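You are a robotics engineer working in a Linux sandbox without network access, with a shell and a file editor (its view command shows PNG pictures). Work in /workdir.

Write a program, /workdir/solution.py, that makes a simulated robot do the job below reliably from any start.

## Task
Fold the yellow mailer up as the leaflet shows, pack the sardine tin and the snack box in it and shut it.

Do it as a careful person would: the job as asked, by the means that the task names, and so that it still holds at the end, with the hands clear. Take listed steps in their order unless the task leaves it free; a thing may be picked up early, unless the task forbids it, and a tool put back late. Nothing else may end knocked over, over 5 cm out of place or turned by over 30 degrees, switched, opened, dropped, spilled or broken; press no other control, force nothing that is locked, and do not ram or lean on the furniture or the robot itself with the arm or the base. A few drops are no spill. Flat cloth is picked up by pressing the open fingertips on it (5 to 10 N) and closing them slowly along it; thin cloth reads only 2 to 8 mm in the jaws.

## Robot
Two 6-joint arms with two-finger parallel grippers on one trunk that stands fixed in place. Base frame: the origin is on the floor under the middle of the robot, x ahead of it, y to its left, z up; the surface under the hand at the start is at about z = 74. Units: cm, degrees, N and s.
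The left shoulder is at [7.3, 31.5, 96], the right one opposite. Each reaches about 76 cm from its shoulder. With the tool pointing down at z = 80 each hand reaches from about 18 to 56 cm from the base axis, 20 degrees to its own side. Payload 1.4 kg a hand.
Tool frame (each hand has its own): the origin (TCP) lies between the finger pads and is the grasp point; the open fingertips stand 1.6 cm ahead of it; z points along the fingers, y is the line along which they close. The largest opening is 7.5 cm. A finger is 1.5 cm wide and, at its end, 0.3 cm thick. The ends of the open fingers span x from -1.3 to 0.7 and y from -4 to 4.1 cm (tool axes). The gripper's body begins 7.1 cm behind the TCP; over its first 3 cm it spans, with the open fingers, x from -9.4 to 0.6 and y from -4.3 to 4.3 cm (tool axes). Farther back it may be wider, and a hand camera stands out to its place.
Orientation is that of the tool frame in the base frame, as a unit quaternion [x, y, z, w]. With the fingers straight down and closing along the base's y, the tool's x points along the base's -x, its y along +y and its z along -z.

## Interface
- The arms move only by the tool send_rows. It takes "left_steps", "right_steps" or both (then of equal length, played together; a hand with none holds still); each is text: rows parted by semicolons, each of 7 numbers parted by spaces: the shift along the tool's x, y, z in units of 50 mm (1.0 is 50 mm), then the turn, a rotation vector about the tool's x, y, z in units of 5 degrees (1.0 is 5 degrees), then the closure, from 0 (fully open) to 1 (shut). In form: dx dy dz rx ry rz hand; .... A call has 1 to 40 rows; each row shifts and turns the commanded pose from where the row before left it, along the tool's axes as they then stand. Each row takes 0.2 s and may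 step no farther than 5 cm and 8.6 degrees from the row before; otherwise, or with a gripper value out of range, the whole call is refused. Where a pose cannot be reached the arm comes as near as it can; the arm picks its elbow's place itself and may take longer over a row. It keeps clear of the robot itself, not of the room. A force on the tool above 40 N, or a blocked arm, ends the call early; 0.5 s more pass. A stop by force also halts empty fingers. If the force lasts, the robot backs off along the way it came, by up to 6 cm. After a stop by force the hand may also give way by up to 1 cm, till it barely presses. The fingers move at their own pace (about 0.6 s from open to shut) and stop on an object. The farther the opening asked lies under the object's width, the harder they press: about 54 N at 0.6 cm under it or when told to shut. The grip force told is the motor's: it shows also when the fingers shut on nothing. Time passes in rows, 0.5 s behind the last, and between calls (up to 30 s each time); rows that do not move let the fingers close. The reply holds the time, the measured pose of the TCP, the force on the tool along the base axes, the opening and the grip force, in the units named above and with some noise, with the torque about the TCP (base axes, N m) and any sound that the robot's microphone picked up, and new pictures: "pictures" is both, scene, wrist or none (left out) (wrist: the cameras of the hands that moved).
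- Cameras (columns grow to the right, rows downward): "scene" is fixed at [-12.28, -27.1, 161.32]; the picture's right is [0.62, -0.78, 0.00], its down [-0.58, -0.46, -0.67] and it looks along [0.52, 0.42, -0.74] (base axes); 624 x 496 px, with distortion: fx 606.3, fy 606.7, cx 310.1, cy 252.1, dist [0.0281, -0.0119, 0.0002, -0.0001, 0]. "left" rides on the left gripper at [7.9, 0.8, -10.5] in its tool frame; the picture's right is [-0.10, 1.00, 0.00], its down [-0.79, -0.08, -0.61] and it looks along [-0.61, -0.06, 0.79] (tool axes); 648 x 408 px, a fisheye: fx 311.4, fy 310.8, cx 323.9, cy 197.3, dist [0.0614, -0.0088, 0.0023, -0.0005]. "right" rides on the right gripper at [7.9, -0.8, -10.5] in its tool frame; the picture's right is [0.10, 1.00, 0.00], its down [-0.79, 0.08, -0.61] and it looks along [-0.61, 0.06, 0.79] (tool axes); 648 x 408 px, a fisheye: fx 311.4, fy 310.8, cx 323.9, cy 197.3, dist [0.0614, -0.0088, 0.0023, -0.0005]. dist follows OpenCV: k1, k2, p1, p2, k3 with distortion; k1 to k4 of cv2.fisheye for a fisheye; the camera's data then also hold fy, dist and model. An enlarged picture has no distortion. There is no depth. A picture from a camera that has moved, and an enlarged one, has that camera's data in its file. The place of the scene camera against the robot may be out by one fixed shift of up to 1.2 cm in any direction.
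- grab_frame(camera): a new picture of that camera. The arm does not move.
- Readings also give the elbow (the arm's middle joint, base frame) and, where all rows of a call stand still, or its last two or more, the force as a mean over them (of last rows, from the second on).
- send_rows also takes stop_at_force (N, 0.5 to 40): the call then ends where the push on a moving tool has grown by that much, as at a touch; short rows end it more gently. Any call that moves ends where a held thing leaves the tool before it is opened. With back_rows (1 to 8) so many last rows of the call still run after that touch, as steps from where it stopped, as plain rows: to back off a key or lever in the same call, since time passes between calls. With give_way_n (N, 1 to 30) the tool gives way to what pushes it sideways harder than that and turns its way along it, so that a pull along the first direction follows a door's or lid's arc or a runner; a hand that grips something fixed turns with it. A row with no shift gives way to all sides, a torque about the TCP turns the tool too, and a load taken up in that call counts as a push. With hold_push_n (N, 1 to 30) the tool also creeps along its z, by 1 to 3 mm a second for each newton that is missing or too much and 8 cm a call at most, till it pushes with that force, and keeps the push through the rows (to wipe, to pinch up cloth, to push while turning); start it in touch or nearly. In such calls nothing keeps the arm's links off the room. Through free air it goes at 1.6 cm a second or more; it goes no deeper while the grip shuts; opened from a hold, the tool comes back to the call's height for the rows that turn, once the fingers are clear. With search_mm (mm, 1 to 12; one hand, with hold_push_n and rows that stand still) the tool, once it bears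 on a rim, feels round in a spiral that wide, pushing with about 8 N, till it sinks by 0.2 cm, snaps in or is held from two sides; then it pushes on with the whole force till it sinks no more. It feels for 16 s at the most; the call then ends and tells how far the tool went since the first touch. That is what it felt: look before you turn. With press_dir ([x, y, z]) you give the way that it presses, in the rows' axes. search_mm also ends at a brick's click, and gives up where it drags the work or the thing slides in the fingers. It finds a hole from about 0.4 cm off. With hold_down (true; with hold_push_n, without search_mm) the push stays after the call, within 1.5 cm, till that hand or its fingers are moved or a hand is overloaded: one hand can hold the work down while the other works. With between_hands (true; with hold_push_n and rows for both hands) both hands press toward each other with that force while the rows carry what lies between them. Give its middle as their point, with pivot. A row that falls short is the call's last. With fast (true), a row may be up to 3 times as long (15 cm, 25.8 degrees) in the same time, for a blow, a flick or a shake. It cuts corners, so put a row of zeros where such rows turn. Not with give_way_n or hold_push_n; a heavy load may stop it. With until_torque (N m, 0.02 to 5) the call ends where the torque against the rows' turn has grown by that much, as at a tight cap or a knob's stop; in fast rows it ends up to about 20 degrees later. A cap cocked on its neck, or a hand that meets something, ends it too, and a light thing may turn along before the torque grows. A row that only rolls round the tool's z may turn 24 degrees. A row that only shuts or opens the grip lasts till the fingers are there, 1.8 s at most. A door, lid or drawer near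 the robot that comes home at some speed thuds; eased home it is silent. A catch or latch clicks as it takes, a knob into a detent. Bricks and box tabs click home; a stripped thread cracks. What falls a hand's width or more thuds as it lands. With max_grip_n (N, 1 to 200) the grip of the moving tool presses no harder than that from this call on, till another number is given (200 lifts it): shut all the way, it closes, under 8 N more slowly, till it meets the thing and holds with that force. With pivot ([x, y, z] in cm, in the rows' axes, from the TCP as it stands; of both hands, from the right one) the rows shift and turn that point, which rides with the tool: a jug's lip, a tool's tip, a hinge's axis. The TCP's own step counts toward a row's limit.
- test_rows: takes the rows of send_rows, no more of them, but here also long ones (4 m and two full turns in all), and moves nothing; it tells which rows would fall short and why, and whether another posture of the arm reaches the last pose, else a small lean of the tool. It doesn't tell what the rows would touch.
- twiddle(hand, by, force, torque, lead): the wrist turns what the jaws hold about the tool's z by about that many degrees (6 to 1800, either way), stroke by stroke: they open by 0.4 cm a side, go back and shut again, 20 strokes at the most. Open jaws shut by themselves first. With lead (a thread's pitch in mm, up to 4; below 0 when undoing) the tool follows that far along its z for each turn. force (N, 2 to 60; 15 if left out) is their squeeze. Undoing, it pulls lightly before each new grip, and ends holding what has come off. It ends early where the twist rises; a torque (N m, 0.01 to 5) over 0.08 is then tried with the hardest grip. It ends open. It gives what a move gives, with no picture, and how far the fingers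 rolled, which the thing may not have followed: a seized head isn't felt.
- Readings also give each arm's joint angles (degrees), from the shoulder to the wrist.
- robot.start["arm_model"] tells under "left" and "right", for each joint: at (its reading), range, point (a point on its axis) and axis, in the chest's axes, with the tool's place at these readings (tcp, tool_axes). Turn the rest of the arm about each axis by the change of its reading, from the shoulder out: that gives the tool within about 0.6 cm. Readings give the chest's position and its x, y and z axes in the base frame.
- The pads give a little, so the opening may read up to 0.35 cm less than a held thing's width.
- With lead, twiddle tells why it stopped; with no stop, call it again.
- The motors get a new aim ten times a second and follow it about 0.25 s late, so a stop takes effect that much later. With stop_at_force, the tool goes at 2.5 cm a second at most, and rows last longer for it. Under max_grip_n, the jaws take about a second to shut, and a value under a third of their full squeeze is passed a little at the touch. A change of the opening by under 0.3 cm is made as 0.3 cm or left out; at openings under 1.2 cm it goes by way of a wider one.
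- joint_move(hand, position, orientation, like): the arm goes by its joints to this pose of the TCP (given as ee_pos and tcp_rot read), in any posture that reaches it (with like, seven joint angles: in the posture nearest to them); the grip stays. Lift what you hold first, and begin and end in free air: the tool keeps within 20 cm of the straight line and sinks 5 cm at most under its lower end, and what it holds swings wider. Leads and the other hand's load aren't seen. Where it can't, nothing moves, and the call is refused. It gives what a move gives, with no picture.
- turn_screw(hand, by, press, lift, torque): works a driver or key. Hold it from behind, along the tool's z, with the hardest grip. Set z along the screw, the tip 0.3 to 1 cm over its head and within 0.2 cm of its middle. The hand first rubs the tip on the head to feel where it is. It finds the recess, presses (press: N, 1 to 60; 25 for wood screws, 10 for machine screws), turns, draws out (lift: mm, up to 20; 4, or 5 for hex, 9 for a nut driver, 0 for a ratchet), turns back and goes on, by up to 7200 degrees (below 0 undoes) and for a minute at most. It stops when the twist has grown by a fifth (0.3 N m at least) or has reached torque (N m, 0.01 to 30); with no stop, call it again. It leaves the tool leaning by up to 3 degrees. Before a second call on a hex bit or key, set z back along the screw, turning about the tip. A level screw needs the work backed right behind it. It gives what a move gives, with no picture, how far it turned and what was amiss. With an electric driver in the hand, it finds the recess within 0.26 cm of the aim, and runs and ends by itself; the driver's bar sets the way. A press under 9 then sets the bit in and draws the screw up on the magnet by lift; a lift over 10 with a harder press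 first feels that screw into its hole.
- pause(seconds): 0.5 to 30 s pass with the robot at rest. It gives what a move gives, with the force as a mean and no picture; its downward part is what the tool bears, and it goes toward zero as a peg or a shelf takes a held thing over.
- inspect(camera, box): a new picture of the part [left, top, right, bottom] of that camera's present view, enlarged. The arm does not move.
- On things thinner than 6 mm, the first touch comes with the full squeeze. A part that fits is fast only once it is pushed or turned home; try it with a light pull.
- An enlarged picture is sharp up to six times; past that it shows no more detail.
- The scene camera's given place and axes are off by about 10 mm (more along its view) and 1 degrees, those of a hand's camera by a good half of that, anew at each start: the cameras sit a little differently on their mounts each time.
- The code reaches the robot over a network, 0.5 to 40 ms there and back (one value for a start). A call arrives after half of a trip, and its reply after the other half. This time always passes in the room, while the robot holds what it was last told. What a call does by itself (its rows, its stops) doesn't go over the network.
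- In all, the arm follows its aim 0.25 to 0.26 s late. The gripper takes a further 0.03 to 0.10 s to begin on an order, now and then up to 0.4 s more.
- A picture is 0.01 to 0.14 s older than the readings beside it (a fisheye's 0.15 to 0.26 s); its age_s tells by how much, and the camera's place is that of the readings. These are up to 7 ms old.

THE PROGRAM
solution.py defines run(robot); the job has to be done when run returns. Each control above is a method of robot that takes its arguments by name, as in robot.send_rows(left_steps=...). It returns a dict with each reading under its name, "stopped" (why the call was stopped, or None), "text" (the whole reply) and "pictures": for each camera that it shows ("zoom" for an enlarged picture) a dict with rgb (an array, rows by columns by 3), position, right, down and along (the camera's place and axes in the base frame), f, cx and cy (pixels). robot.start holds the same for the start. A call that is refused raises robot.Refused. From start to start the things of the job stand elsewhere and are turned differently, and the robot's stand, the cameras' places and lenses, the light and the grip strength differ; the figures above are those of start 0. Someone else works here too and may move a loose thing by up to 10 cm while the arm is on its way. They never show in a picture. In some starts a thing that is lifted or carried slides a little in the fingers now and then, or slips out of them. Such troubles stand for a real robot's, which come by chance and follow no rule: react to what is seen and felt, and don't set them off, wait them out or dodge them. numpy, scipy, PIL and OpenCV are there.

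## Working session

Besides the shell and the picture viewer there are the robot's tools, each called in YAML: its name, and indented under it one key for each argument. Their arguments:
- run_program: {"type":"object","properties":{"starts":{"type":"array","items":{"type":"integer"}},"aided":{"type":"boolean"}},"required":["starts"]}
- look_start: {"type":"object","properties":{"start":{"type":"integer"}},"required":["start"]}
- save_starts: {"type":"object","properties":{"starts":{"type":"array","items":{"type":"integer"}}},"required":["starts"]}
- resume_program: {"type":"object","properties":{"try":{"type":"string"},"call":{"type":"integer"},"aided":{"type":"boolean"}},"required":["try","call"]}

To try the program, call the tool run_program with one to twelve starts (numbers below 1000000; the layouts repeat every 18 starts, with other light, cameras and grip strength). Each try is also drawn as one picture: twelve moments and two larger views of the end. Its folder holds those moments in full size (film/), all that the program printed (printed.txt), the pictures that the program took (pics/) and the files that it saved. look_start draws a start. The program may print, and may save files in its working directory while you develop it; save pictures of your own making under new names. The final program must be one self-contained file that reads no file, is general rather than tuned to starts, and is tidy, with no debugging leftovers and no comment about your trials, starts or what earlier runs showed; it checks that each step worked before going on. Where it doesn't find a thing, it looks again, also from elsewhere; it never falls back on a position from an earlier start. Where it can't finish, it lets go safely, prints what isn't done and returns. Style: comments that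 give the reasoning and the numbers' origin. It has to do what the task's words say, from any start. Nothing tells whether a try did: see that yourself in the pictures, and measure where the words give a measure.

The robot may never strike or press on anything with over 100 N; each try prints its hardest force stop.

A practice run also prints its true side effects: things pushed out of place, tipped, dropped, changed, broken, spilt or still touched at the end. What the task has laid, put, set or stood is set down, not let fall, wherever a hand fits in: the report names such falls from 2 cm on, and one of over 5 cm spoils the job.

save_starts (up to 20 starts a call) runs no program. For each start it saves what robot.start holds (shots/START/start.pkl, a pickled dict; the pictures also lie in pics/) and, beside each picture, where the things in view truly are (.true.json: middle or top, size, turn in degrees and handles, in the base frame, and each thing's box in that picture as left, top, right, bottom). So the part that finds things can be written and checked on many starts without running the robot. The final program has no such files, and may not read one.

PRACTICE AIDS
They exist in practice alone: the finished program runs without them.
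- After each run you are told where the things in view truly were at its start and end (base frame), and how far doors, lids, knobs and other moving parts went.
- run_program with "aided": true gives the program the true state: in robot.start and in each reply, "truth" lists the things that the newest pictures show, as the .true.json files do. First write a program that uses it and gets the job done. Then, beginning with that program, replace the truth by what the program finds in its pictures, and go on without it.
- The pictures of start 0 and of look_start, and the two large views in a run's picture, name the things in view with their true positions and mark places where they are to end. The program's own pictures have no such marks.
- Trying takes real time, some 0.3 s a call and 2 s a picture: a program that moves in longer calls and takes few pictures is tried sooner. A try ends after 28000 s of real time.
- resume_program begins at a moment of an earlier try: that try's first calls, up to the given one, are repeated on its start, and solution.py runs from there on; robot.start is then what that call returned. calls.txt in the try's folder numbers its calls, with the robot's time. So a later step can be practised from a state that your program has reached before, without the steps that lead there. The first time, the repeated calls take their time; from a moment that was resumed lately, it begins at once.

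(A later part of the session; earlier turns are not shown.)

```bash
cd /workdir && sed -n 1,400p src/p5_job.py
```

```text
# ---------------------------------------------------------------- the job

# Views of the blank that tell most about the arms: the tool's lean away from the shoulder, its
# lean to the outside, its roll, and the distance from the TCP to the blank.
FIRST_VIEWS = [(-10, 0, 0, 17), (-10, -20, -50, 15), (-25, 30, 50, 15), (-25, 0, 100, 15)]
SECOND_VIEWS = [(-10, -20, -100, 15), (-25, 0, -100, 15), (-10, 30, -50, 15), (-30, 50, 60, 20), (-40, 30, 100, 15),
                (-10, 0, 100, 15)]
LOOKOUTS = {38: 40, 20: 40, 56: 40, 67: 29}         # y: x of a hand that looks over the bench; it sees best 7 cm farther in
CARRY = 2.6         # cm over the bench: just enough to pass over the other item
# The hand's outermost points: the camera, the fingers' sloping backs, their outer sides and their ends.
HAND_CORNERS = np.array([[x, sign * y, z] for x, y, z in ((9.8, 1.5, -10.5), (9.8, 1.5, -13.5), (-9.4, 5, -5), (-4.6, 5, -2.7),
                                                          (0.7, 6.2, -5), (0, 4, 1.6)) for sign in (1, -1)])


class Job(Rig):

    def __init__(self, robot):
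        super().__init__(robot)
        self.box = None                                 # the mailer's frame
        self.angles = dict.fromkeys(PANELS, 0.0)        # its creases
        self.holder = self.offset = None                # the arm that holds the front wall, and how exactly
        self.backstop = None                            # the path by which a hand went behind the mailer
        self.locked = False                             # from then on the front wall stands by itself
        self.items = [Item("sardine tin", "blue", (9.9, 5.1), 5.6, 25, False), Item("snack box", "red", (11.5, 5.2), 5.2, 9, True)]
        self.free = self.room = None                    # where the bench is bare, and how far that reaches
        self.views, self.places = [], []                # pictures of the flat blank, and where it lay for them

    # ---- moving in the mailer's frame

    def other(self, arm):
        return self.right if arm is self.left else self.left

    def placed(self, plan):
        return {arm: [(w if arm.sign > 0 else w.mirrored()).moved(self.box) for w in (ways if isinstance(ways, list) else [ways])]
                for arm, ways in plan.items()}

    def go(self, arm, ways, **options):
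        return self.move(self.placed({arm: ways}), **options)

    def reach(self, arm, ways, **options):
        return self.settle(self.placed({arm: ways}), **options)

    def travel(self, arm, ways):
        self.fly(arm, self.placed({arm: ways})[arm])

    def wait(self, seconds):
        self.call("pause", seconds=seconds)

    def where(self, arm, point=TIP):
        """A point of the tool in the mailer's frame."""
        return apply(inv(self.box) @ arm.true(), point)

    def rest(self, *arms):
        """High and to its own side, out of the other arm's way."""
        for arm in arms:
            w = way([30, 38 * arm.sign, TABLE + 20], rot(z=-30 * arm.sign) @ DOWN, 7.5)
            if length(arm.aim.point - w.point) > 0.5:
                self.fly(arm, w)

    # ---- looking

    def look(self, arm):
        self.move({arm: arm.aim}, still=2)          # the picture is a quarter of a second old
        return View(self.call("grab_frame", camera=arm.name)["pictures"][arm.name], arm)

    def look_from_scene(self):
        return View(self.call("grab_frame", camera="scene")["pictures"]["scene"])

    def viewpoint(self, arm, target, lean, aside, roll, distance):
        toward = np.degrees(np.arctan2(target[1] - 30 * arm.sign, target[0] - 6))
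        R = rot(z=toward) @ rot(y=lean) @ rot(-aside * arm.sign) @ rot(z=roll * arm.sign) @ DOWN
        return way(target, R, 7.5, pt=[-4, 0, distance]).but(pt=TIP)

    def look_out(self, y):
        arm = self.left if y > 0 else self.right
        w = way([LOOKOUTS[abs(y)], abs(y), TABLE + 25], rot(z=0.55 * abs(y)) @ across(8, -10), 7.5)
        self.rest(self.other(arm))
        self.fly(arm, w if y > 0 else w.mirrored())
        return self.look(arm)

    def search(self):
        self.views, self.places = [self.look_from_scene()] + [self.look(arm) for arm in self.arms], []
        self.views += [self.look_out(38), self.look_out(-38)]
        self.rest(self.right)
        self.views.append(self.look_from_scene())
        self.box = find_blank(self.views)
        if self.box is None:
            raise Trouble("the mailer is not to be seen")

    def survey(self, viewpoints):
        """Both cameras look at the flat blank from several sides, to learn where the hands truly are."""
        views = []
        for arm in self.arms:
            for viewpoint in viewpoints:
                targets = [self.box[:3, 3] * (1 - t) + t * np.array([38, 5 * arm.sign, TABLE]) for t in (0, 0.4, 0.8)]
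                ways = [w for w in (self.viewpoint(arm, p + [2, 0, 0], *viewpoint) for p in targets) if arm.margin(w) > 6]
                if not ways:
                    continue
                self.fly(arm, ways[0])
                view = self.look(arm)
                views.append(view)
                fit = fit_outline(view, self.box, {}, [3, 3, 3, 6, 6, 6], {}, (48, 24, 12, 6, 3))
                if fit.count >= 90:
                    view.blank = inv(view.camera) @ fit.frame, len(self.places)
            if sum(bool(view.blank) for view in views if view.arm is arm) < len(viewpoints) / 2:
                raise Trouble("the blank doesn't show well enough")
            self.rest(arm)
        self.places = calibrate(self.arms, self.views + views, self.places + [self.box])
        self.views += views
        self.box = self.places[-1]

    def measure(self, view, loose):
        """Fits the mailer's model to the picture; if that fails from where it should be, then from places round it."""
        def fit_from(frame):
            spread = [2, 2, 0.1, 0.3, 0.3, 5]
            frame = fit_outline(view, frame, self.angles, spread, loose, (32, 16, 8)).frame
            return fit_outline(view, frame, scan_angles(view, frame, self.angles, loose), spread, loose, (16, 8, 4))

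        fit = fit_from(self.box)
        if fit.share < 0.6:
            shifts = range(-12, 13, 3)
            around = [self.box @ flat(*change, 0) for change in product(shifts, shifts, range(-60, 61, 15))]
            around.sort(key=lambda frame: mismatch(view, frame, self.angles))
            fit = max([fit] + [fit_from(frame) for frame in around[:3]], key=lambda f: f.count)
        self.fit = fit
        if fit.count < 50 or fit.share < 0.4:
            return False
        self.box, self.angles = flat(*fit.frame[:2, 3], heading(fit.frame)), fit.angles
        return True

    def locate(self, arm, *creases, y=0):
        """Looks at the mailer (at its side, with y), and corrects its frame and the angles of these creases."""
        swing = np.interp(self.box[0, 3], [31, 39], [5, 35])
        for w in (overlook(swing, y), overlook(swing - 12, y + 3, 23)):
            self.fly(arm, (w if arm.sign > 0 else w.mirrored()).moved(pose(self.box[:3, 3])))
            view = self.look(arm)
            if self.measure(view, dict.fromkeys(creases, 6)):
                if self.holder:
                    self.note_grip()
                return view
        raise Trouble("the mailer is not where it should be")

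    def require(self, crease, least):
        if self.angles[crease] < least:
            raise Trouble(f"the {crease} crease is bent by only {self.angles[crease]:.0f} degrees")

    # ---- holding and moving the mailer

    def farthest(self, turn):
        """The greatest x at which the flat blank, so turned, keeps 1.5 cm off what stands behind it."""
        return self.room["far"] - 1.5 - (EDGE_POINT @ rot(z=turn)[0]).max()

    def drag(self, x, y, turn):
        """A fingertip of each hand presses on a side wall of the flat blank, and together they slide it."""
        def touch(frame, arm, z=CARD, press=0):
            w = way([0, 0, z], rot(z=20) @ across(25), 0, [0, 0, -press], [0.65, 0, 1.6])
            return (w if arm.sign > 0 else w.mirrored()).moved(pose(apply(frame, [3, 13.5 * arm.sign, 0])))

        for arm in self.arms:
            self.fly(arm, touch(self.box, arm, 9))
        self.settle({arm: touch(self.box, arm, 1) for arm in self.arms})
        self.move({arm: touch(self.box, arm, press=9) for arm in self.arms}, step=0.2, still=1)
        legs = 1 + int(max(abs(turn - heading(self.box)) / 8, length(self.box[:2, 3] - [x, y]) / 3))
        extra = {arm: np.zeros(3) for arm in self.arms}
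        for x, y, turn in np.linspace([*self.box[:2, 3], heading(self.box)], [x, y, turn], legs + 1)[1:]:
            self.box = flat(min(x, self.farthest(turn)), y, turn)
            plan = {arm: touch(self.box, arm, press=9) for arm in self.arms}
            # Each hand pulls against the bench's friction, some 0.55 of its push, and harder when it lags.
            for arm, w in plan.items():
                extra[arm][:2] = np.clip(extra[arm] + 0.7 * (arm.aim.point - apply(arm.true(), w.pt)), -3, 3)[:2]
                ahead = w.point - arm.aim.point
                w.force += 5 * ahead / max(0.5, length(ahead)) + extra[arm]
            self.move(plan, step=0.8)
        self.move({arm: touch(self.box, arm, press=2) for arm in self.arms}, still=1)
        self.move({arm: touch(self.box, arm, 9) for arm in self.arms})
        self.rest(*self.arms)

    def bring(self, x, y, turn):
        """Drags the blank till it lies there; the fingers may slip on it."""
        goal = min(x, self.farthest(turn)), y
        for _ in range(5):
            self.locate(self.right, "front")
            self.rest(self.right)
            if length(self.box[:2, 3] - goal) < 1.8 and abs(heading(self.box) - turn) < 7:
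                return
            self.drag(*goal, turn)
        raise Trouble("the blank doesn't follow the fingers")

    def implied(self):
        """The mailer's frame as the holding hand's pose implies it."""
        grip = wall_grip(self.angles["front"]) if self.holder.sign > 0 else wall_grip(self.angles["front"]).mirrored()
        frame, crease = self.holder.true() @ inv(grip.T), [-HALF_X, grip.point[1], CARD / 2]
        turn = np.degrees(np.arctan2(-frame[0, 1], frame[1, 1]))
        return flat(*(apply(frame, crease) - rot(z=turn) @ crease)[:2], turn)

    def note_grip(self):
        self.offset = inv(self.box) @ self.implied()

    def follow(self):
        self.box = self.implied() @ inv(self.offset)

    def held(self, angle=90, motion=np.eye(4)):
        """The holding hand's way for the front wall at this angle and the mailer so moved."""
        self.angles["front"] = angle
        return wall_grip(angle).moved(motion @ (self.offset if self.holder.sign > 0 else MIRROR @ self.offset @ MIRROR))

    def take_hold(self, arm):
        gap = 3 if self.angles["front"] > 85 else 5.8
        angle = min(90, self.angles["front"] + 15)
        over = wall_grip(angle, gap).moved(about([-HALF_X, 0, 0], rot(y=angle - 90)) @ pose([0, 0, 6]) @ about([-HALF_X, 0, 0], rot(y=90 - angle)))
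        self.travel(arm, [over.moved(pose([0, 3, 6])), over])
        self.reach(arm, wall_grip(angle, gap), step=2)
        self.jaws(arm, 0)
        if not 0.1 < arm.opening < 0.5:
            raise Trouble("the front wall is not between the fingers")
        self.holder, self.angles["front"] = arm, angle
        self.note_grip()

    def let_go(self):
        arm = self.holder
        self.reach(arm, self.held())
        self.follow()
        self.jaws(arm, 2.8)
        self.holder = None
        self.go(arm, wall_grip(90, back=12))

    def carry(self, x, y, turn, angle=90):
        lifted = self.held(angle, pose([0, 0, 0.4]))
        self.go(self.holder, lifted)
        self.box = flat(x, y, turn)
        self.go(self.holder, lifted, step=1, turn=2)
        self.reach(self.holder, self.held(angle))
        self.follow()

    def work_place(self, arm):
        """The mailer's y at which the arm has room to come in low from its side."""
        return np.clip(self.room["left"] - 42, -12, -2) if arm is self.left else np.clip(self.room["right"] + 39, 2, 8)

    def hold_for(self, arm, x, y=None, turn=None, angle=90):
        """The other hand holds the mailer where this one can work on it."""
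        if self.holder is arm:
            self.let_go()
            self.travel(arm, beside())
        if self.holder is None:
            self.locate(self.other(arm), *[] if self.locked else ["front"])
            self.take_hold(self.other(arm))
        self.carry(x, self.work_place(arm) if y is None else y, -2 * arm.sign if turn is None else turn, angle)

    # ---- folding

    def raise_front_wall(self):
        """A flat wall can't be got under. So the jaws span it from crease to edge and tip it up, a little more each time."""
        arm = self.left
        for _ in range(10):
            self.locate(self.right, "front")
            self.rest(self.right)
            if self.angles["front"] > 52:
                return
            tip = 28 if self.angles["front"] < 5 else 48
            self.travel(arm, pinch(-4.5, z=9))
            self.reach(arm, pinch(-4.5, z=1))
            self.go(arm, pinch(-4.5, press=25), step=0.1)
            self.jaws(arm, 2, 12)
            gap = arm.opening
            x = self.where(arm, pinch(0, gap=gap).pt)[0]
            self.go(arm, pinch(tip, x, gap=gap, press=25 - tip / 5).but(gap=2), turn=3)
            self.wait(4)
            self.angles["front"] = 0.55 * self.angles["front"] + (12 if tip < 40 else 24 if gap > 5.5 else 48)
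            self.go(arm, [pinch(0, x, press=10), pinch(0, z=0.8)], max_grip_n=200)
            self.travel(arm, pinch(0, z=9))
            self.rest(arm)
        raise Trouble("the front wall stays down")

    def break_back_crease(self):
        """One hand pins the back wall while the other tips the floor up; laid down again, the lid stands off the bench."""
        arm = self.right
        if self.holder:
            self.carry(min(38.5, self.farthest(-2)), -2, -2)
        else:
            self.bring(38.5, -2, -2)
            self.take_hold(self.left)
            self.reach(self.left, self.held())
        self.locate(arm, "back")
        pin = way([9.7, 6.5, CARD], across(25), 0)
        self.travel(arm, [beside(), pin.moved(pose([0, 6, 10]))])
        self.reach(arm, pin.moved(pose([0, 0, 1])))
        self.go(arm, pin.but(force=[0, 0, -16]), step=0.15)
        # The front wall leans outward meanwhile, which keeps its hand off the other one.
        ways = [self.held(wall, rolled(floor)) for floor, wall in ((12, 78), (25, 66), (40, 56), (55, 48), (70, 44))]
        self.go(self.holder, ways, step=1.5, turn=3)
        self.wait(8)
        self.go(self.holder, ways[3:1:-1], step=1.5, turn=3)
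        self.go(arm, [pin, pin.moved(pose([-1, 13, 11]))])
        self.go(self.holder, ways[1::-1], step=1.5, turn=3)
        self.reach(self.holder, self.held())
        self.follow()
        self.angles["back"] = 28
        self.locate(arm, "back")
        self.require("back", 18)

    def raise_back_wall(self):
        """The lid is pushed over to 145 degrees and kept there, so that the back wall stays nearly upright."""
        arm = self.right
        self.hold_for(arm, 41, turn=-15, angle=100)
        self.locate(arm, "back")
        start = self.angles["back"] + 2
        entry = [lid_push(start, 15, y, 2.2, 16, 0) for y in (17.5, 10.5)]
        self.travel(arm, [beside(), entry[0].moved(pose([-3, 3, 6]))])
        self.reach(arm, entry[0])
        self.go(arm, entry[1], step=1.5)
        rows = [row for row in LID_PUSH if row[0] > start + 10]
        last = lid_push(149, 8.3, 7.5, 0, 62, 10).but(force=[-1.5, 0, -3])
        self.move(self.placed({arm: [lid_push(*row[:6]) for row in rows] + [last],
                               self.holder: [self.held(row[6]) for row in rows]}), step=1.5, turn=4)
        self.wait(20)
        rows = LID_PUSH[-2:0:-1]
        self.move(self.placed({arm: [lid_push(*row[:6]) for row in rows],
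                               self.holder: [self.held(min(90, row[6])) for row in rows]}), step=2)
        self.go(arm, lid_push(75, 14.3, 20, 1, 20, 3))
        self.reach(self.holder, self.held())
        self.follow()
        self.angles["back"] = 80
        self.travel(arm, beside())
        self.locate(arm, "back")
        self.require("back", 73)

    def fold_ears(self, arm):
        self.hold_for(arm, 39)
        self.locate(arm, "back")
        self.travel(arm, [beside(), way([-8, 19, 6], slanted(42, 5, -90), 0)])
        ways = [front_ear_push(*row) for row in FRONT_EAR]
        self.reach(arm, ways[0])
        self.go(arm, ways[1:], step=1.5, still=12)
        self.go(arm, ways[-2:3:-1] + [way([-1, 14, 5], slanted(42, 0, -90))], step=2)
        self.angles[arm.name + " front ear"] = 88
        self.follow()
        self.travel(arm, [way([-1, 20, 9], slanted(42, 0, -60)), way([9, 22, 7], slanted(30, 2, 10))])
        ways = [back_ear_push(self.angles["back"], *row) for row in BACK_EAR]
        self.reach(arm, ways[0])
        self.go(arm, ways[1:], step=1.5, still=12)
        self.go(arm, ways[-2:3:-1] + [way([0, 14, 4], slanted(30, 20, 10)), way([2, 19, 5], slanted(28, 8, 5))], step=2)
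        self.angles[arm.name + " back ear"] = 88
        self.follow()
        self.travel(arm, beside())
        ears = arm.name + " front ear", arm.name + " back ear"
        self.locate(arm, "back", *ears, y=7)
        for ear in ears:
            self.require(ear, 62)

    def straighten_back_wall(self, arm):
        """An ear can't be rolled in while its wall leans by more than 8 degrees."""
        ways = [way([x, y, 3.5], slanted(24), 0) for x, y in ((9.5, 18), (9.5, 8.5), (6.5, 8.5))]
        self.travel(arm, [beside(), way([9.5, 19, 7], slanted(32), 0)])
        self.go(arm, ways[:2])
        self.go(arm, ways[2].but(force=[-3, 0, 0]), step=0.5)
        self.wait(5)
        self.go(arm, ways[1::-1])
        self.angles["back"] = 84
        self.follow()

    def roll_side(self, arm):
        creases = [f"{arm.name} {name}" for name in ("outer", "inner", "top")]
        if self.angles[creases[0]]:         # an earlier attempt may have left it bent
            self.hold_for(arm, 39)
            self.locate(arm, "back", *creases, y=7)
        if self.angles["back"] < 86:
            self.straighten_back_wall(arm)
        else:
            self.travel(arm, beside())
        ways = [side_push(*row) for row in SIDE_PUSH]
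        if self.angles[creases[1]] + self.angles[creases[2]] > 55:
            ways = [side_catch(y) for y in (22, 10.8)] + ways[6:]
            self.travel(arm, ways[0])
        else:
            self.travel(arm, way([1, 27, 6], along(58, -22), 0))
            self.go(self.holder, self.held(90, heeled(10)), step=1, turn=2)
            self.reach(arm, way([1, 26, 1.2], along(58, -22)))
            self.go(arm, way([1, 21.8, 1.2], along(58, -22)))
        self.angles.update(zip(creases, (48, 55, 35)))          # as it springs back unless it is locked
        # The front wall leans out a little: from 91 degrees on, its edge lies under the side's top.
        self.move(self.placed({arm: ways[0], self.holder: self.held(87)}), step=1, turn=2)
        for w in ways[1:]:
            self.go(arm, w, step=1.5)
        self.reach(arm, side_grip(3.2, 1.2, 9.3, press=3), step=0.7, within=0.5, tries=2)
        self.lock_side(arm)
        self.locked = True
        self.jaws(arm, 3)
        self.go(arm, side_grip(3, 9).moved(pose([-2.5, 0, 0])))
        self.angles.update({f"{arm.name} {name}": 90 for name in ("front ear", "back ear", "outer", "top", "inner")}, back=88.5)
        self.reach(self.holder, self.held())
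        self.follow()
        self.travel(arm, beside())

    def lock_side(self, arm):
        """The jaws fold the wall double. Then a light grip guides it while the palm presses its tabs into their slots."""
        def press(*forces):
            for force in forces:
                self.go(arm, side_grip(None, 0.8, press=force, pt=PALM), step=0.3, still=2)
```

```bash
cd /workdir && sed -n 400,770p src/p5_job.py
```

```text
                self.go(arm, side_grip(None, 0.8, press=force, pt=PALM), step=0.3, still=2)
            self.go(arm, side_grip(None, 1.6), step=0.5)

        clicks = self.clicks
        for front, grip, hardest in ((87, 10, 23), (84, 7, 25), (89, 7, 27), (86, 5, 27)):
            self.go(self.holder, self.held(front))
            self.go(arm, side_grip(0, 1.2), still=2, max_grip_n=200)
            if not 0.65 < arm.opening < 1.05:
                raise Trouble(f"the {arm.name} wall doesn't fold double")
            self.jaws(arm, 0, grip)
            press(10, 17, hardest)
            if self.clicks > clicks:        # the tabs hold it now; without the pads' friction it goes right home
                self.jaws(arm, 1.8)
                return press(12, 21)
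        raise Trouble(f"the {arm.name} tabs don't click")

    def fold_wing(self, arm):
        self.hold_for(arm, 40.5)
        self.locate(arm, "lid")
        aside = way([2, 22, 12], across(65), 5)
        self.travel(arm, [beside(), aside])
        ways = [wing_push(*row) for row in WING_PUSH]
        self.reach(arm, ways[0])
        self.go(arm, ways[1:], step=1.5)
        self.go(arm, wing_pinch(3.2), step=1, still=1)
        self.jaws(arm, 1.7, 20)
        self.wait(4)
        self.go(arm, [wing_push(*row[:4]) for row in WING_PUSH[:4:-1]] + [wing_push(60, 5, 0.6, 7.5), aside], step=1.5, max_grip_n=200)
        self.angles[arm.name + " wing"] = 93
        self.follow()
        self.travel(arm, beside())
        self.locate(arm, arm.name + " wing")
        self.require(arm.name + " wing", 75)

    def place_backstop(self, arm):
        """Its wrist can't swing far behind the mailer: one that stands turned that way is nudged straight."""
        ways = [way([10, 19, 8], slanted(20), 0), backstop().moved(pose([3, 14, 1])), backstop().moved(pose([3, 0, 0.5])), backstop()]
        for swing in range(0, 45, 3):
            path = self.placed({arm: [w.moved(about(backstop().point, rot(z=swing))) for w in ways]})[arm]
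            if min(arm.margin(w) for w in path) > 8:
                break
        self.travel(arm, beside())
        self.fly(arm, path[:-1])
        self.settle({arm: path[-1]}, step=1)
        self.backstop = path

    def remove_backstop(self, arm):
        self.fly(arm, self.backstop[-2::-1])
        self.travel(arm, beside())

    def prop_mailer(self, arm):
        """The other hand becomes the backstop, and this one looks how the lid stands."""
        prop = self.other(arm)
        if self.holder:
            self.carry(40.5, -1.5, -6)
            self.let_go()
            self.place_backstop(prop)
        elif length(self.where(prop) - backstop().mirrored().point) > 3:        # an earlier attempt was broken off
            self.locate(arm, "lid", "tuck")
            self.rest(arm)
            self.place_backstop(prop)
        self.locate(arm, "lid", "tuck")

    def fold_tuck(self, arm):
        self.prop_mailer(arm)
        self.travel(arm, [tuck_grip(0, 4, 7).moved(pose([-5, 3, 0])), tuck_grip(0, 4, 5)])
        self.reach(arm, tuck_grip(0, 4))
        self.jaws(arm, 0, 30)
        if not 0.1 < arm.opening < 0.5:
            raise Trouble("the tuck flap is not between the fingers")
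        self.go(arm, [tuck_grip(angle) for angle in (20, 40, 60, 80)], turn=4)
        self.wait(3)
        self.go(arm, [tuck_grip(angle).but(torque=[0, 0, 0]) for angle in (60, 44)], turn=4)
        self.jaws(arm, 3)
        self.go(arm, tuck_grip(44, 3, 9).but(torque=[0, 0, 0]))
        self.angles["tuck"] = 41

    def shut(self, arm):
        self.prop_mailer(arm)
        if 35 < self.angles["lid"] < 72:
            self.reopen(arm)
        if self.angles["lid"] < 72:
            self.tuck_in(arm, self.other(arm))
        self.require("lid", 72)         # with its flap outside, it springs back to about 55 degrees
        self.travel(arm, lid_press(0, 12))
        self.reach(arm, lid_press(0, 10))
        for press in (6, 14):
            self.go(arm, lid_press(press), step=1, still=2)
        height = self.where(arm)[2]
        self.go(arm, lid_press(0, 9))
        self.remove_backstop(self.other(arm))
        if height > 7.3:            # a shut lid's top is 6.6 cm high
            raise Trouble("the lid doesn't go down")
        self.angles.update(lid=90, tuck=90)
        self.locate(arm, "lid")
        self.require("lid", 79)

    def reopen(self, arm):
        """A lid that has been down gives way too readily for its flap to be bent, so it is bent back first."""
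        lid, tuck = self.angles["lid"], self.angles["tuck"]
        self.travel(arm, [way([-9, 6, 22], across(25, -35), 7.5), edge_lift(lid, tuck, 2, 5)])
        self.reach(arm, edge_lift(lid, tuck, 2))
        self.go(arm, [edge_lift(a, tuck - (lid - a) / 8) for a in np.linspace(lid, -15, 6)], step=1.5)
        self.wait(5)
        self.go(arm, [edge_lift(10, tuck, 1, 1), edge_lift(20, tuck, 3, 5)])
        self.angles["lid"] = 20
        self.locate(arm, "lid", "tuck")

    def tuck_in(self, arm, prop):
        """The flap's end passes inside the front wall only if it is bent by 105 degrees or more."""
        box, propped, stop = self.box, apply(inv(self.box) @ prop.true(), TIP)[0], prop.aim

        def push(w, **options):
            """The backstop meets the push; as far as it yields, the mailer has moved."""
            self.box = box @ pose([max(0, apply(inv(box) @ prop.true(), TIP)[0] - propped), 0, 0])
            self.settle({arm: w.moved(self.box), prop: stop.but(force=-max(0, w.force[0]) * box[:3, 0])},
                        **{"tries": 2, "within": 0.45, "gain": 0.6, "step": 1, "turn": 4, **options})

        lid, tuck = (np.clip(self.angles[name], *span) for name, span in (("lid", (0, 55)), ("tuck", (41, 80))))
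        rows = [(max(a, lid), b, *rest) for a, b, *rest in TUCK_PUSH if b > tuck]
        self.travel(arm, [way([-3, 8, 26], slanted(45, 25, -30), 7.5), tuck_push(lid, tuck, -28, 7.5, 3)])
        self.reach(arm, tuck_push(lid, tuck, -28, 7.5, 1).but(force=[0, 0, 0]))
        self.angles.update(lid=50, tuck=60)         # as they spring back if this goes wrong
        for row in rows:
            push(tuck_push(*row), tries=3 if row[1] > 90 else 2)
        # Wherever the fingertip lies on it, the flap is bent by 112 degrees once that is 11.2 cm from the lid's crease.
        for tuck in (107, 116, 122, 128):
            push(corner_pinch(rows[-1][0] + 1, tuck), tries=1)
            tip = self.where(arm, arm.aim.pt) - HINGE
            if tuck > 110 and length(tip[::2]) < 11.2:
                break
        # Held so, the corner swings down till the fingertip is just over the front wall.
        pinched, arm.trim = arm.aim.but(T=inv(self.box) @ arm.true()), np.zeros(6)
        for angle in np.linspace(0, np.degrees(np.arctan2(tip[2], -tip[0])) - 3, 4)[1:]:
            push(pinched.moved(about(HINGE, rot(y=-angle))))
        for row in DRIVE:
            push(lid_drive(*row))
        arm.trim = np.zeros(6)
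        self.move({arm: arm.aim.but(force=[0, 0, 0]).moved(pose([0, 0, 9]))}, step=1.5)
        self.angles.update(lid=86, tuck=90)
        self.locate(arm, "lid", "tuck")

    # ---- the goods

    def hunt(self, item, views=()):
        """Finds the item in these pictures, or else by looking round, first where it was last."""
        found = [f for f in (find_item(view, item) for view in views) if f]
        last = 0 if item.frame is None else item.frame[1, 3]
        for y in sorted((sign * y for y in LOOKOUTS for sign in (1, -1)), key=lambda y: abs(y - 7 * np.sign(y) - last)):
            if not found:
                found = [f for f in (find_item(view, item) for view in (self.look_out(y), self.look_from_scene())) if f]
        if not found:
            raise Trouble(f"the {item.name} is not to be seen")
        item.frame = min(found, key=lambda f: f[1])[0]

    def awkward(self, arm, ways):
        """Infinite if a pose is out of reach or at the robot's body; else the more the hand may hit, the higher."""
        corners = np.concatenate([apply(w.T, HAND_CORNERS) for w in ways])
        margin = min(arm.margin(w) for w in ways)
        if margin < 4 or (corners[:, 0] + 9 * (np.abs(corners[:, 1]) > 42)).min() < 17.5:
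            return np.inf
        low = corners[corners[:, 2] < TABLE + 12]
        return 10 / margin + (1 - map_coordinates(self.free, [low[:, 0] - MAP_X[0], low[:, 1] - MAP_Y[0]], order=1)).sum()

    def slide(self, item):
        """An item that no hand can take is drawn nearer by the fingertips."""
        top = item.frame[:3, 3] + [0, 0, 2]
        arm = self.left if top[1] > 0 else self.right
        shift = np.array([46, 24 * arm.sign, top[2]]) - top
        shift *= min(1, 14 / length(shift))
        choices = []
        for lean in (0, 20, 42):
            for roll in (0, 45, -45, 90, -90):
                touch = way(top, self.viewpoint(arm, top, -lean, 0, 0, 0).T[:3, :3] @ rot(z=roll), 2.2)
                choices.append([touch.moved(pose(d)) for d in ([0, 0, 7], [0, 0, 0.7], [0, 0, 0], shift, shift + [0, 0, 7])])
        ways = min(choices, key=lambda ways: self.awkward(arm, ways))
        if self.awkward(arm, ways) == np.inf:
            raise Trouble(f"the {item.name} is out of reach")
        self.fly(arm, ways[0])
        seen = find_item(self.look(arm), item, expected=True)
        if seen and length(seen[0][:2, 3] - top[:2]) > 1:
            item.frame = seen[0]
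            return
        self.settle({arm: ways[1]})
        self.move({arm: ways[2].but(force=[0, 0, -4])}, step=0.2)
        self.move({arm: ways[3].but(force=[0, 0, -4])}, step=1)
        self.move({arm: [ways[3], ways[4]]})
        item.frame = pose(shift) @ item.frame
        self.hunt(item, [self.look(arm)])

    def pick(self, item):
        """Takes the item by its long sides and gives the arm and its lean, or None if it has to try again."""
        def grasp(turn, lean, back):
            """Drawn back, the hand also stands off to its camera's side, which brings the item to the picture's middle."""
            w = way([0, 0, 0.55 + 0.6 * sind(lean)], rot(z=turn) @ along(0, -lean), 7.5).moved(item.frame)
            return w.but(T=w.T @ pose([np.interp(back, [3.5, 5.5, 11], [0, 1.5, 3]), 0, -back]))

        cost, arm, turn, lean = min(((self.awkward(arm, [grasp(turn, lean, back) for back in (0, 11)]) + abs(lean - 15) / 30 - arm.sign,
                                      arm, turn, lean) for arm in self.arms for turn in (0, 180) for lean in (0, 15, 30, 42)),
                                    key=lambda choice: choice[0])
        if cost == np.inf:
            return self.slide(item)
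        self.rest(self.other(arm))
        for back in (11, 5.5):          # it may have been moved while the arm was on its way
            self.fly(arm, grasp(turn, lean, back))
            seen = find_item(self.look(arm), item, expected=True)
            if not seen:
                self.rest(arm)
                return self.hunt(item, [self.look(arm)])
            change = inv(item.frame) @ seen[0]
            item.frame = seen[0] @ flat(0, 0, 180 * (change[0, 0] < 0), 0)
            if length(change[:2, 3]) > 3 or abs(change[0, 1]) > sind(12):
                return None
        self.settle({arm: grasp(turn, lean, 3.5)})
        self.settle({arm: grasp(turn, lean, 0)}, step=1.5)
        self.jaws(arm, 0, item.grip)
        if abs(arm.opening - item.width + 0.1) < 0.4:
            return arm, lean
        self.release(arm, 7.5)

    def release(self, arm, gap):
        self.jaws(arm, gap)
        up = arm.aim.but(force=[0, 0, 0]).moved(pose([0, 0, 8]))
        self.move({arm: up if arm.margin(up) > 4 else up.but(T=arm.aim.T @ pose([0, 0, -8]))})

    def deliver(self, item, route):
        """Carries the item along route(arm, lean) and sets it down at its end. Gives the arm that did."""
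        held = next(filter(None, (self.pick(item) for _ in range(8))), None)
        if not held:
            raise Trouble(f"the {item.name} can't be got hold of")
        arm, (*path, down) = held[0], route(*held)
        try:
            self.move({arm: [arm.aim.moved(pose([0, 0, CARRY]))] + path}, step=2.5, turn=5)
            self.settle({arm: path[-1]})
            self.settle({arm: down.moved(pose([0, 0, 1.1]))}, step=1.5)
            self.move({arm: down.but(force=[0, 0, -2])}, step=0.4, still=1)
            if arm.opening < item.width - 0.6:
                raise Trouble(f"the {item.name} has slipped out")
        except Trouble:
            if arm.opening > item.width - 0.6:      # still held: it is set down on whatever is under it
                with suppress(Trouble):
                    self.move({arm: arm.aim.moved(pose([0, 0, TABLE + 0.5 - arm.aim.point[2]]))}, step=0.5, stop_at_force=6)
            raise
        finally:
            item.frame = flat(*arm.aim.point[:2], heading(arm.aim.T))
            self.release(arm, item.width + 0.7)
        return arm

    def park(self, item, y):
        """The left hand lays it on the free bench to the far left. What it can't reach is first put in the middle."""
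        def bare(x):
            return self.free[int(x - 7 - MAP_X[0]):int(x + 11 - MAP_X[0]), int(y - 5 - MAP_Y[0]):int(y + 6 - MAP_Y[0])].mean()

        def route(arm, lean):
            x = max(range(30, 41), key=lambda x: bare(x) - 0.002 * abs(x - 33))
            points = [(36, 25, CARRY), (x, 38, CARRY), (x, y, CARRY), (x, y, 0)] if arm is self.left else [(38, -2, CARRY), (38, -2, 0.1)]
            return [way([px, py, TABLE + 0.3 + z], along(0, -lean)) for px, py, z in points]

        for _ in range(3):
            if self.deliver(item, route) is self.left:
                return
        raise Trouble(f"the {item.name} stays in the way")

    def pack(self, item, level):
        def route(arm, lean):
            places = (-3, 30, CARRY), (-2.5, 19, 9), (-2, 0, 9), (0, 0, 9), (0, 0, level + 0.3)
            return self.placed({arm: [way(place, across(lean, -4)) for place in places]})[arm]

        def packed():
            """Whether its colour covers 15 square cm inside the walls; lying free, it shows 30 to 45."""
            view = self.locate(self.left, "lid")
            cells = [[x, y, level + 2] for x in np.arange(-5.5, 6, 0.5) for y in np.arange(-9, 9.5, 0.5)]
            self.shown = view.at(getattr(view, item.colour) > 0.33, apply(self.box, cells)).sum() / 4
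            return self.shown > 15

        if self.holder:
            self.carry(40, -3, 0)
            self.let_go()
        self.rest(self.right)
        if not packed():
            self.rest(self.left)
            arm = self.deliver(item, route)
            self.travel(arm, [way([-4, 0, 13], across(20, -4)), beside()])
            self.rest(self.right)
            if not packed():
                raise Trouble(f"the {item.name} is not in the mailer")

    # ---- all in order

    def measure_room(self):
        """How far the bench is free: ahead, to the left and to the right."""
        cells = np.stack(np.meshgrid(MAP_X, MAP_Y, indexing="ij"), -1)
        bare = seen = 0
        for view in self.views:         # the steeper a view, the more it counts
            weight = 1 / (1 + (length(cells - view.camera[:2, 3]) / (view.camera[2, 3] - TABLE)) ** 2)
            bare, seen = bare + weight * view.from_above(view.green), seen + weight * view.from_above(~(view.dark | view.yellow))
        free = (bare > 0.65 * seen) | (cv2.dilate(footprint(self.box).astype(np.uint8), np.ones((5, 5))) > 0)
        for item in self.items:
            free |= length(cells - item.frame[:2, 3]) < 8.5
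        free = cv2.morphologyEx(free.astype(np.float32), cv2.MORPH_CLOSE, np.ones((3, 3)))
        self.free = cv2.blur(cv2.morphologyEx(free, cv2.MORPH_OPEN, np.ones((7, 7))), (3, 3))      # narrow gaps don't count
        ahead = self.free[:, np.abs(MAP_Y) < 24].mean(1)
        aside = self.free[(MAP_X > 42) & (MAP_X < 58)].mean(0)
        self.room = {"far": min(MAP_X[(MAP_X > 56) & (ahead < 0.93)], default=MAP_X[-1]),
                     "left": min(MAP_Y[(MAP_Y > 20) & (aside < 0.85)], default=MAP_Y[-1]),
                     "right": max(MAP_Y[(MAP_Y < -20) & (aside < 0.5)], default=MAP_Y[0])}

    def prepare(self):
        self.search()
        self.survey(FIRST_VIEWS)
        for item in self.items:
            self.hunt(item, self.views[::-1])
        self.measure_room()

    def turn_blank(self):
        """Turned so, the front wall can be tipped up across the left arm's plane, well clear of the robot."""
        self.rest(*self.arms)
        self.bring(40, -2, 50)
        self.survey(SECOND_VIEWS)

    def steps(self):
        left, right, (tin, snack) = self.left, self.right, self.items
        return [("find the things", self.prepare), ("lay the sardine tin aside", self.park, tin, 47),
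                ("lay the snack box aside", self.park, snack, 58), ("turn the blank", self.turn_blank),
                ("raise the front wall", self.raise_front_wall),
                ("crease the back wall", self.break_back_crease), ("raise the back wall", self.raise_back_wall),
                ("fold in the right ears", self.fold_ears, right), ("lock the right wall", self.roll_side, right),
                ("fold in the left ears", self.fold_ears, left), ("lock the left wall", self.roll_side, left),
                ("pack the sardine tin", self.pack, tin, CARD), ("pack the snack box", self.pack, snack, CARD + 2),
                ("fold in the right wing", self.fold_wing, right), ("fold in the left wing", self.fold_wing, left),
                ("fold in the tuck flap", self.fold_tuck, left), ("shut the lid", self.shut, left)]

    def withdraw(self, arm):
        """From wherever a step broke off: the push ends, the jaws let go, and the hand backs out along its fingers."""
        if arm.opening > arm.aim.gap + 0.15:
            self.jaws(arm, min(7.5, arm.opening + 1.5))
        arm.trim, here = np.zeros(6), Way(arm.true(), arm.aim.gap)
        for back in (12, 8, 4, 0) if here.point[2] < TABLE + 19 else ():
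            with suppress(Trouble):
                self.move({arm: here.but(T=pose([0, 0, back / 3]) @ here.T @ pose([0, 0, -back]))}, step=1.5, max_grip_n=200)
                break
        with suppress(Trouble):
            self.rest(arm)

    def attempt(self, what, step, *arguments):
        for _ in range(5):
            try:
                step(*arguments)
                return True
            except Trouble as trouble:
                print(f"Trying to {what}: {trouble}.")
                if self.holder and not 0.1 < self.holder.opening < 0.5:
                    self.holder = None
                for arm in self.arms:
                    if arm is not self.holder:
                        self.withdraw(arm)
        return False

    def run(self):
        steps = self.steps()
        while steps and self.attempt(*steps[0]):
            steps.pop(0)
        for arm in self.arms:
            self.withdraw(arm)
        print("Not done: " + ", ".join(what for what, *_ in steps) if steps else "The mailer is packed and shut.")


def run(robot):
    Job(robot).run()
```

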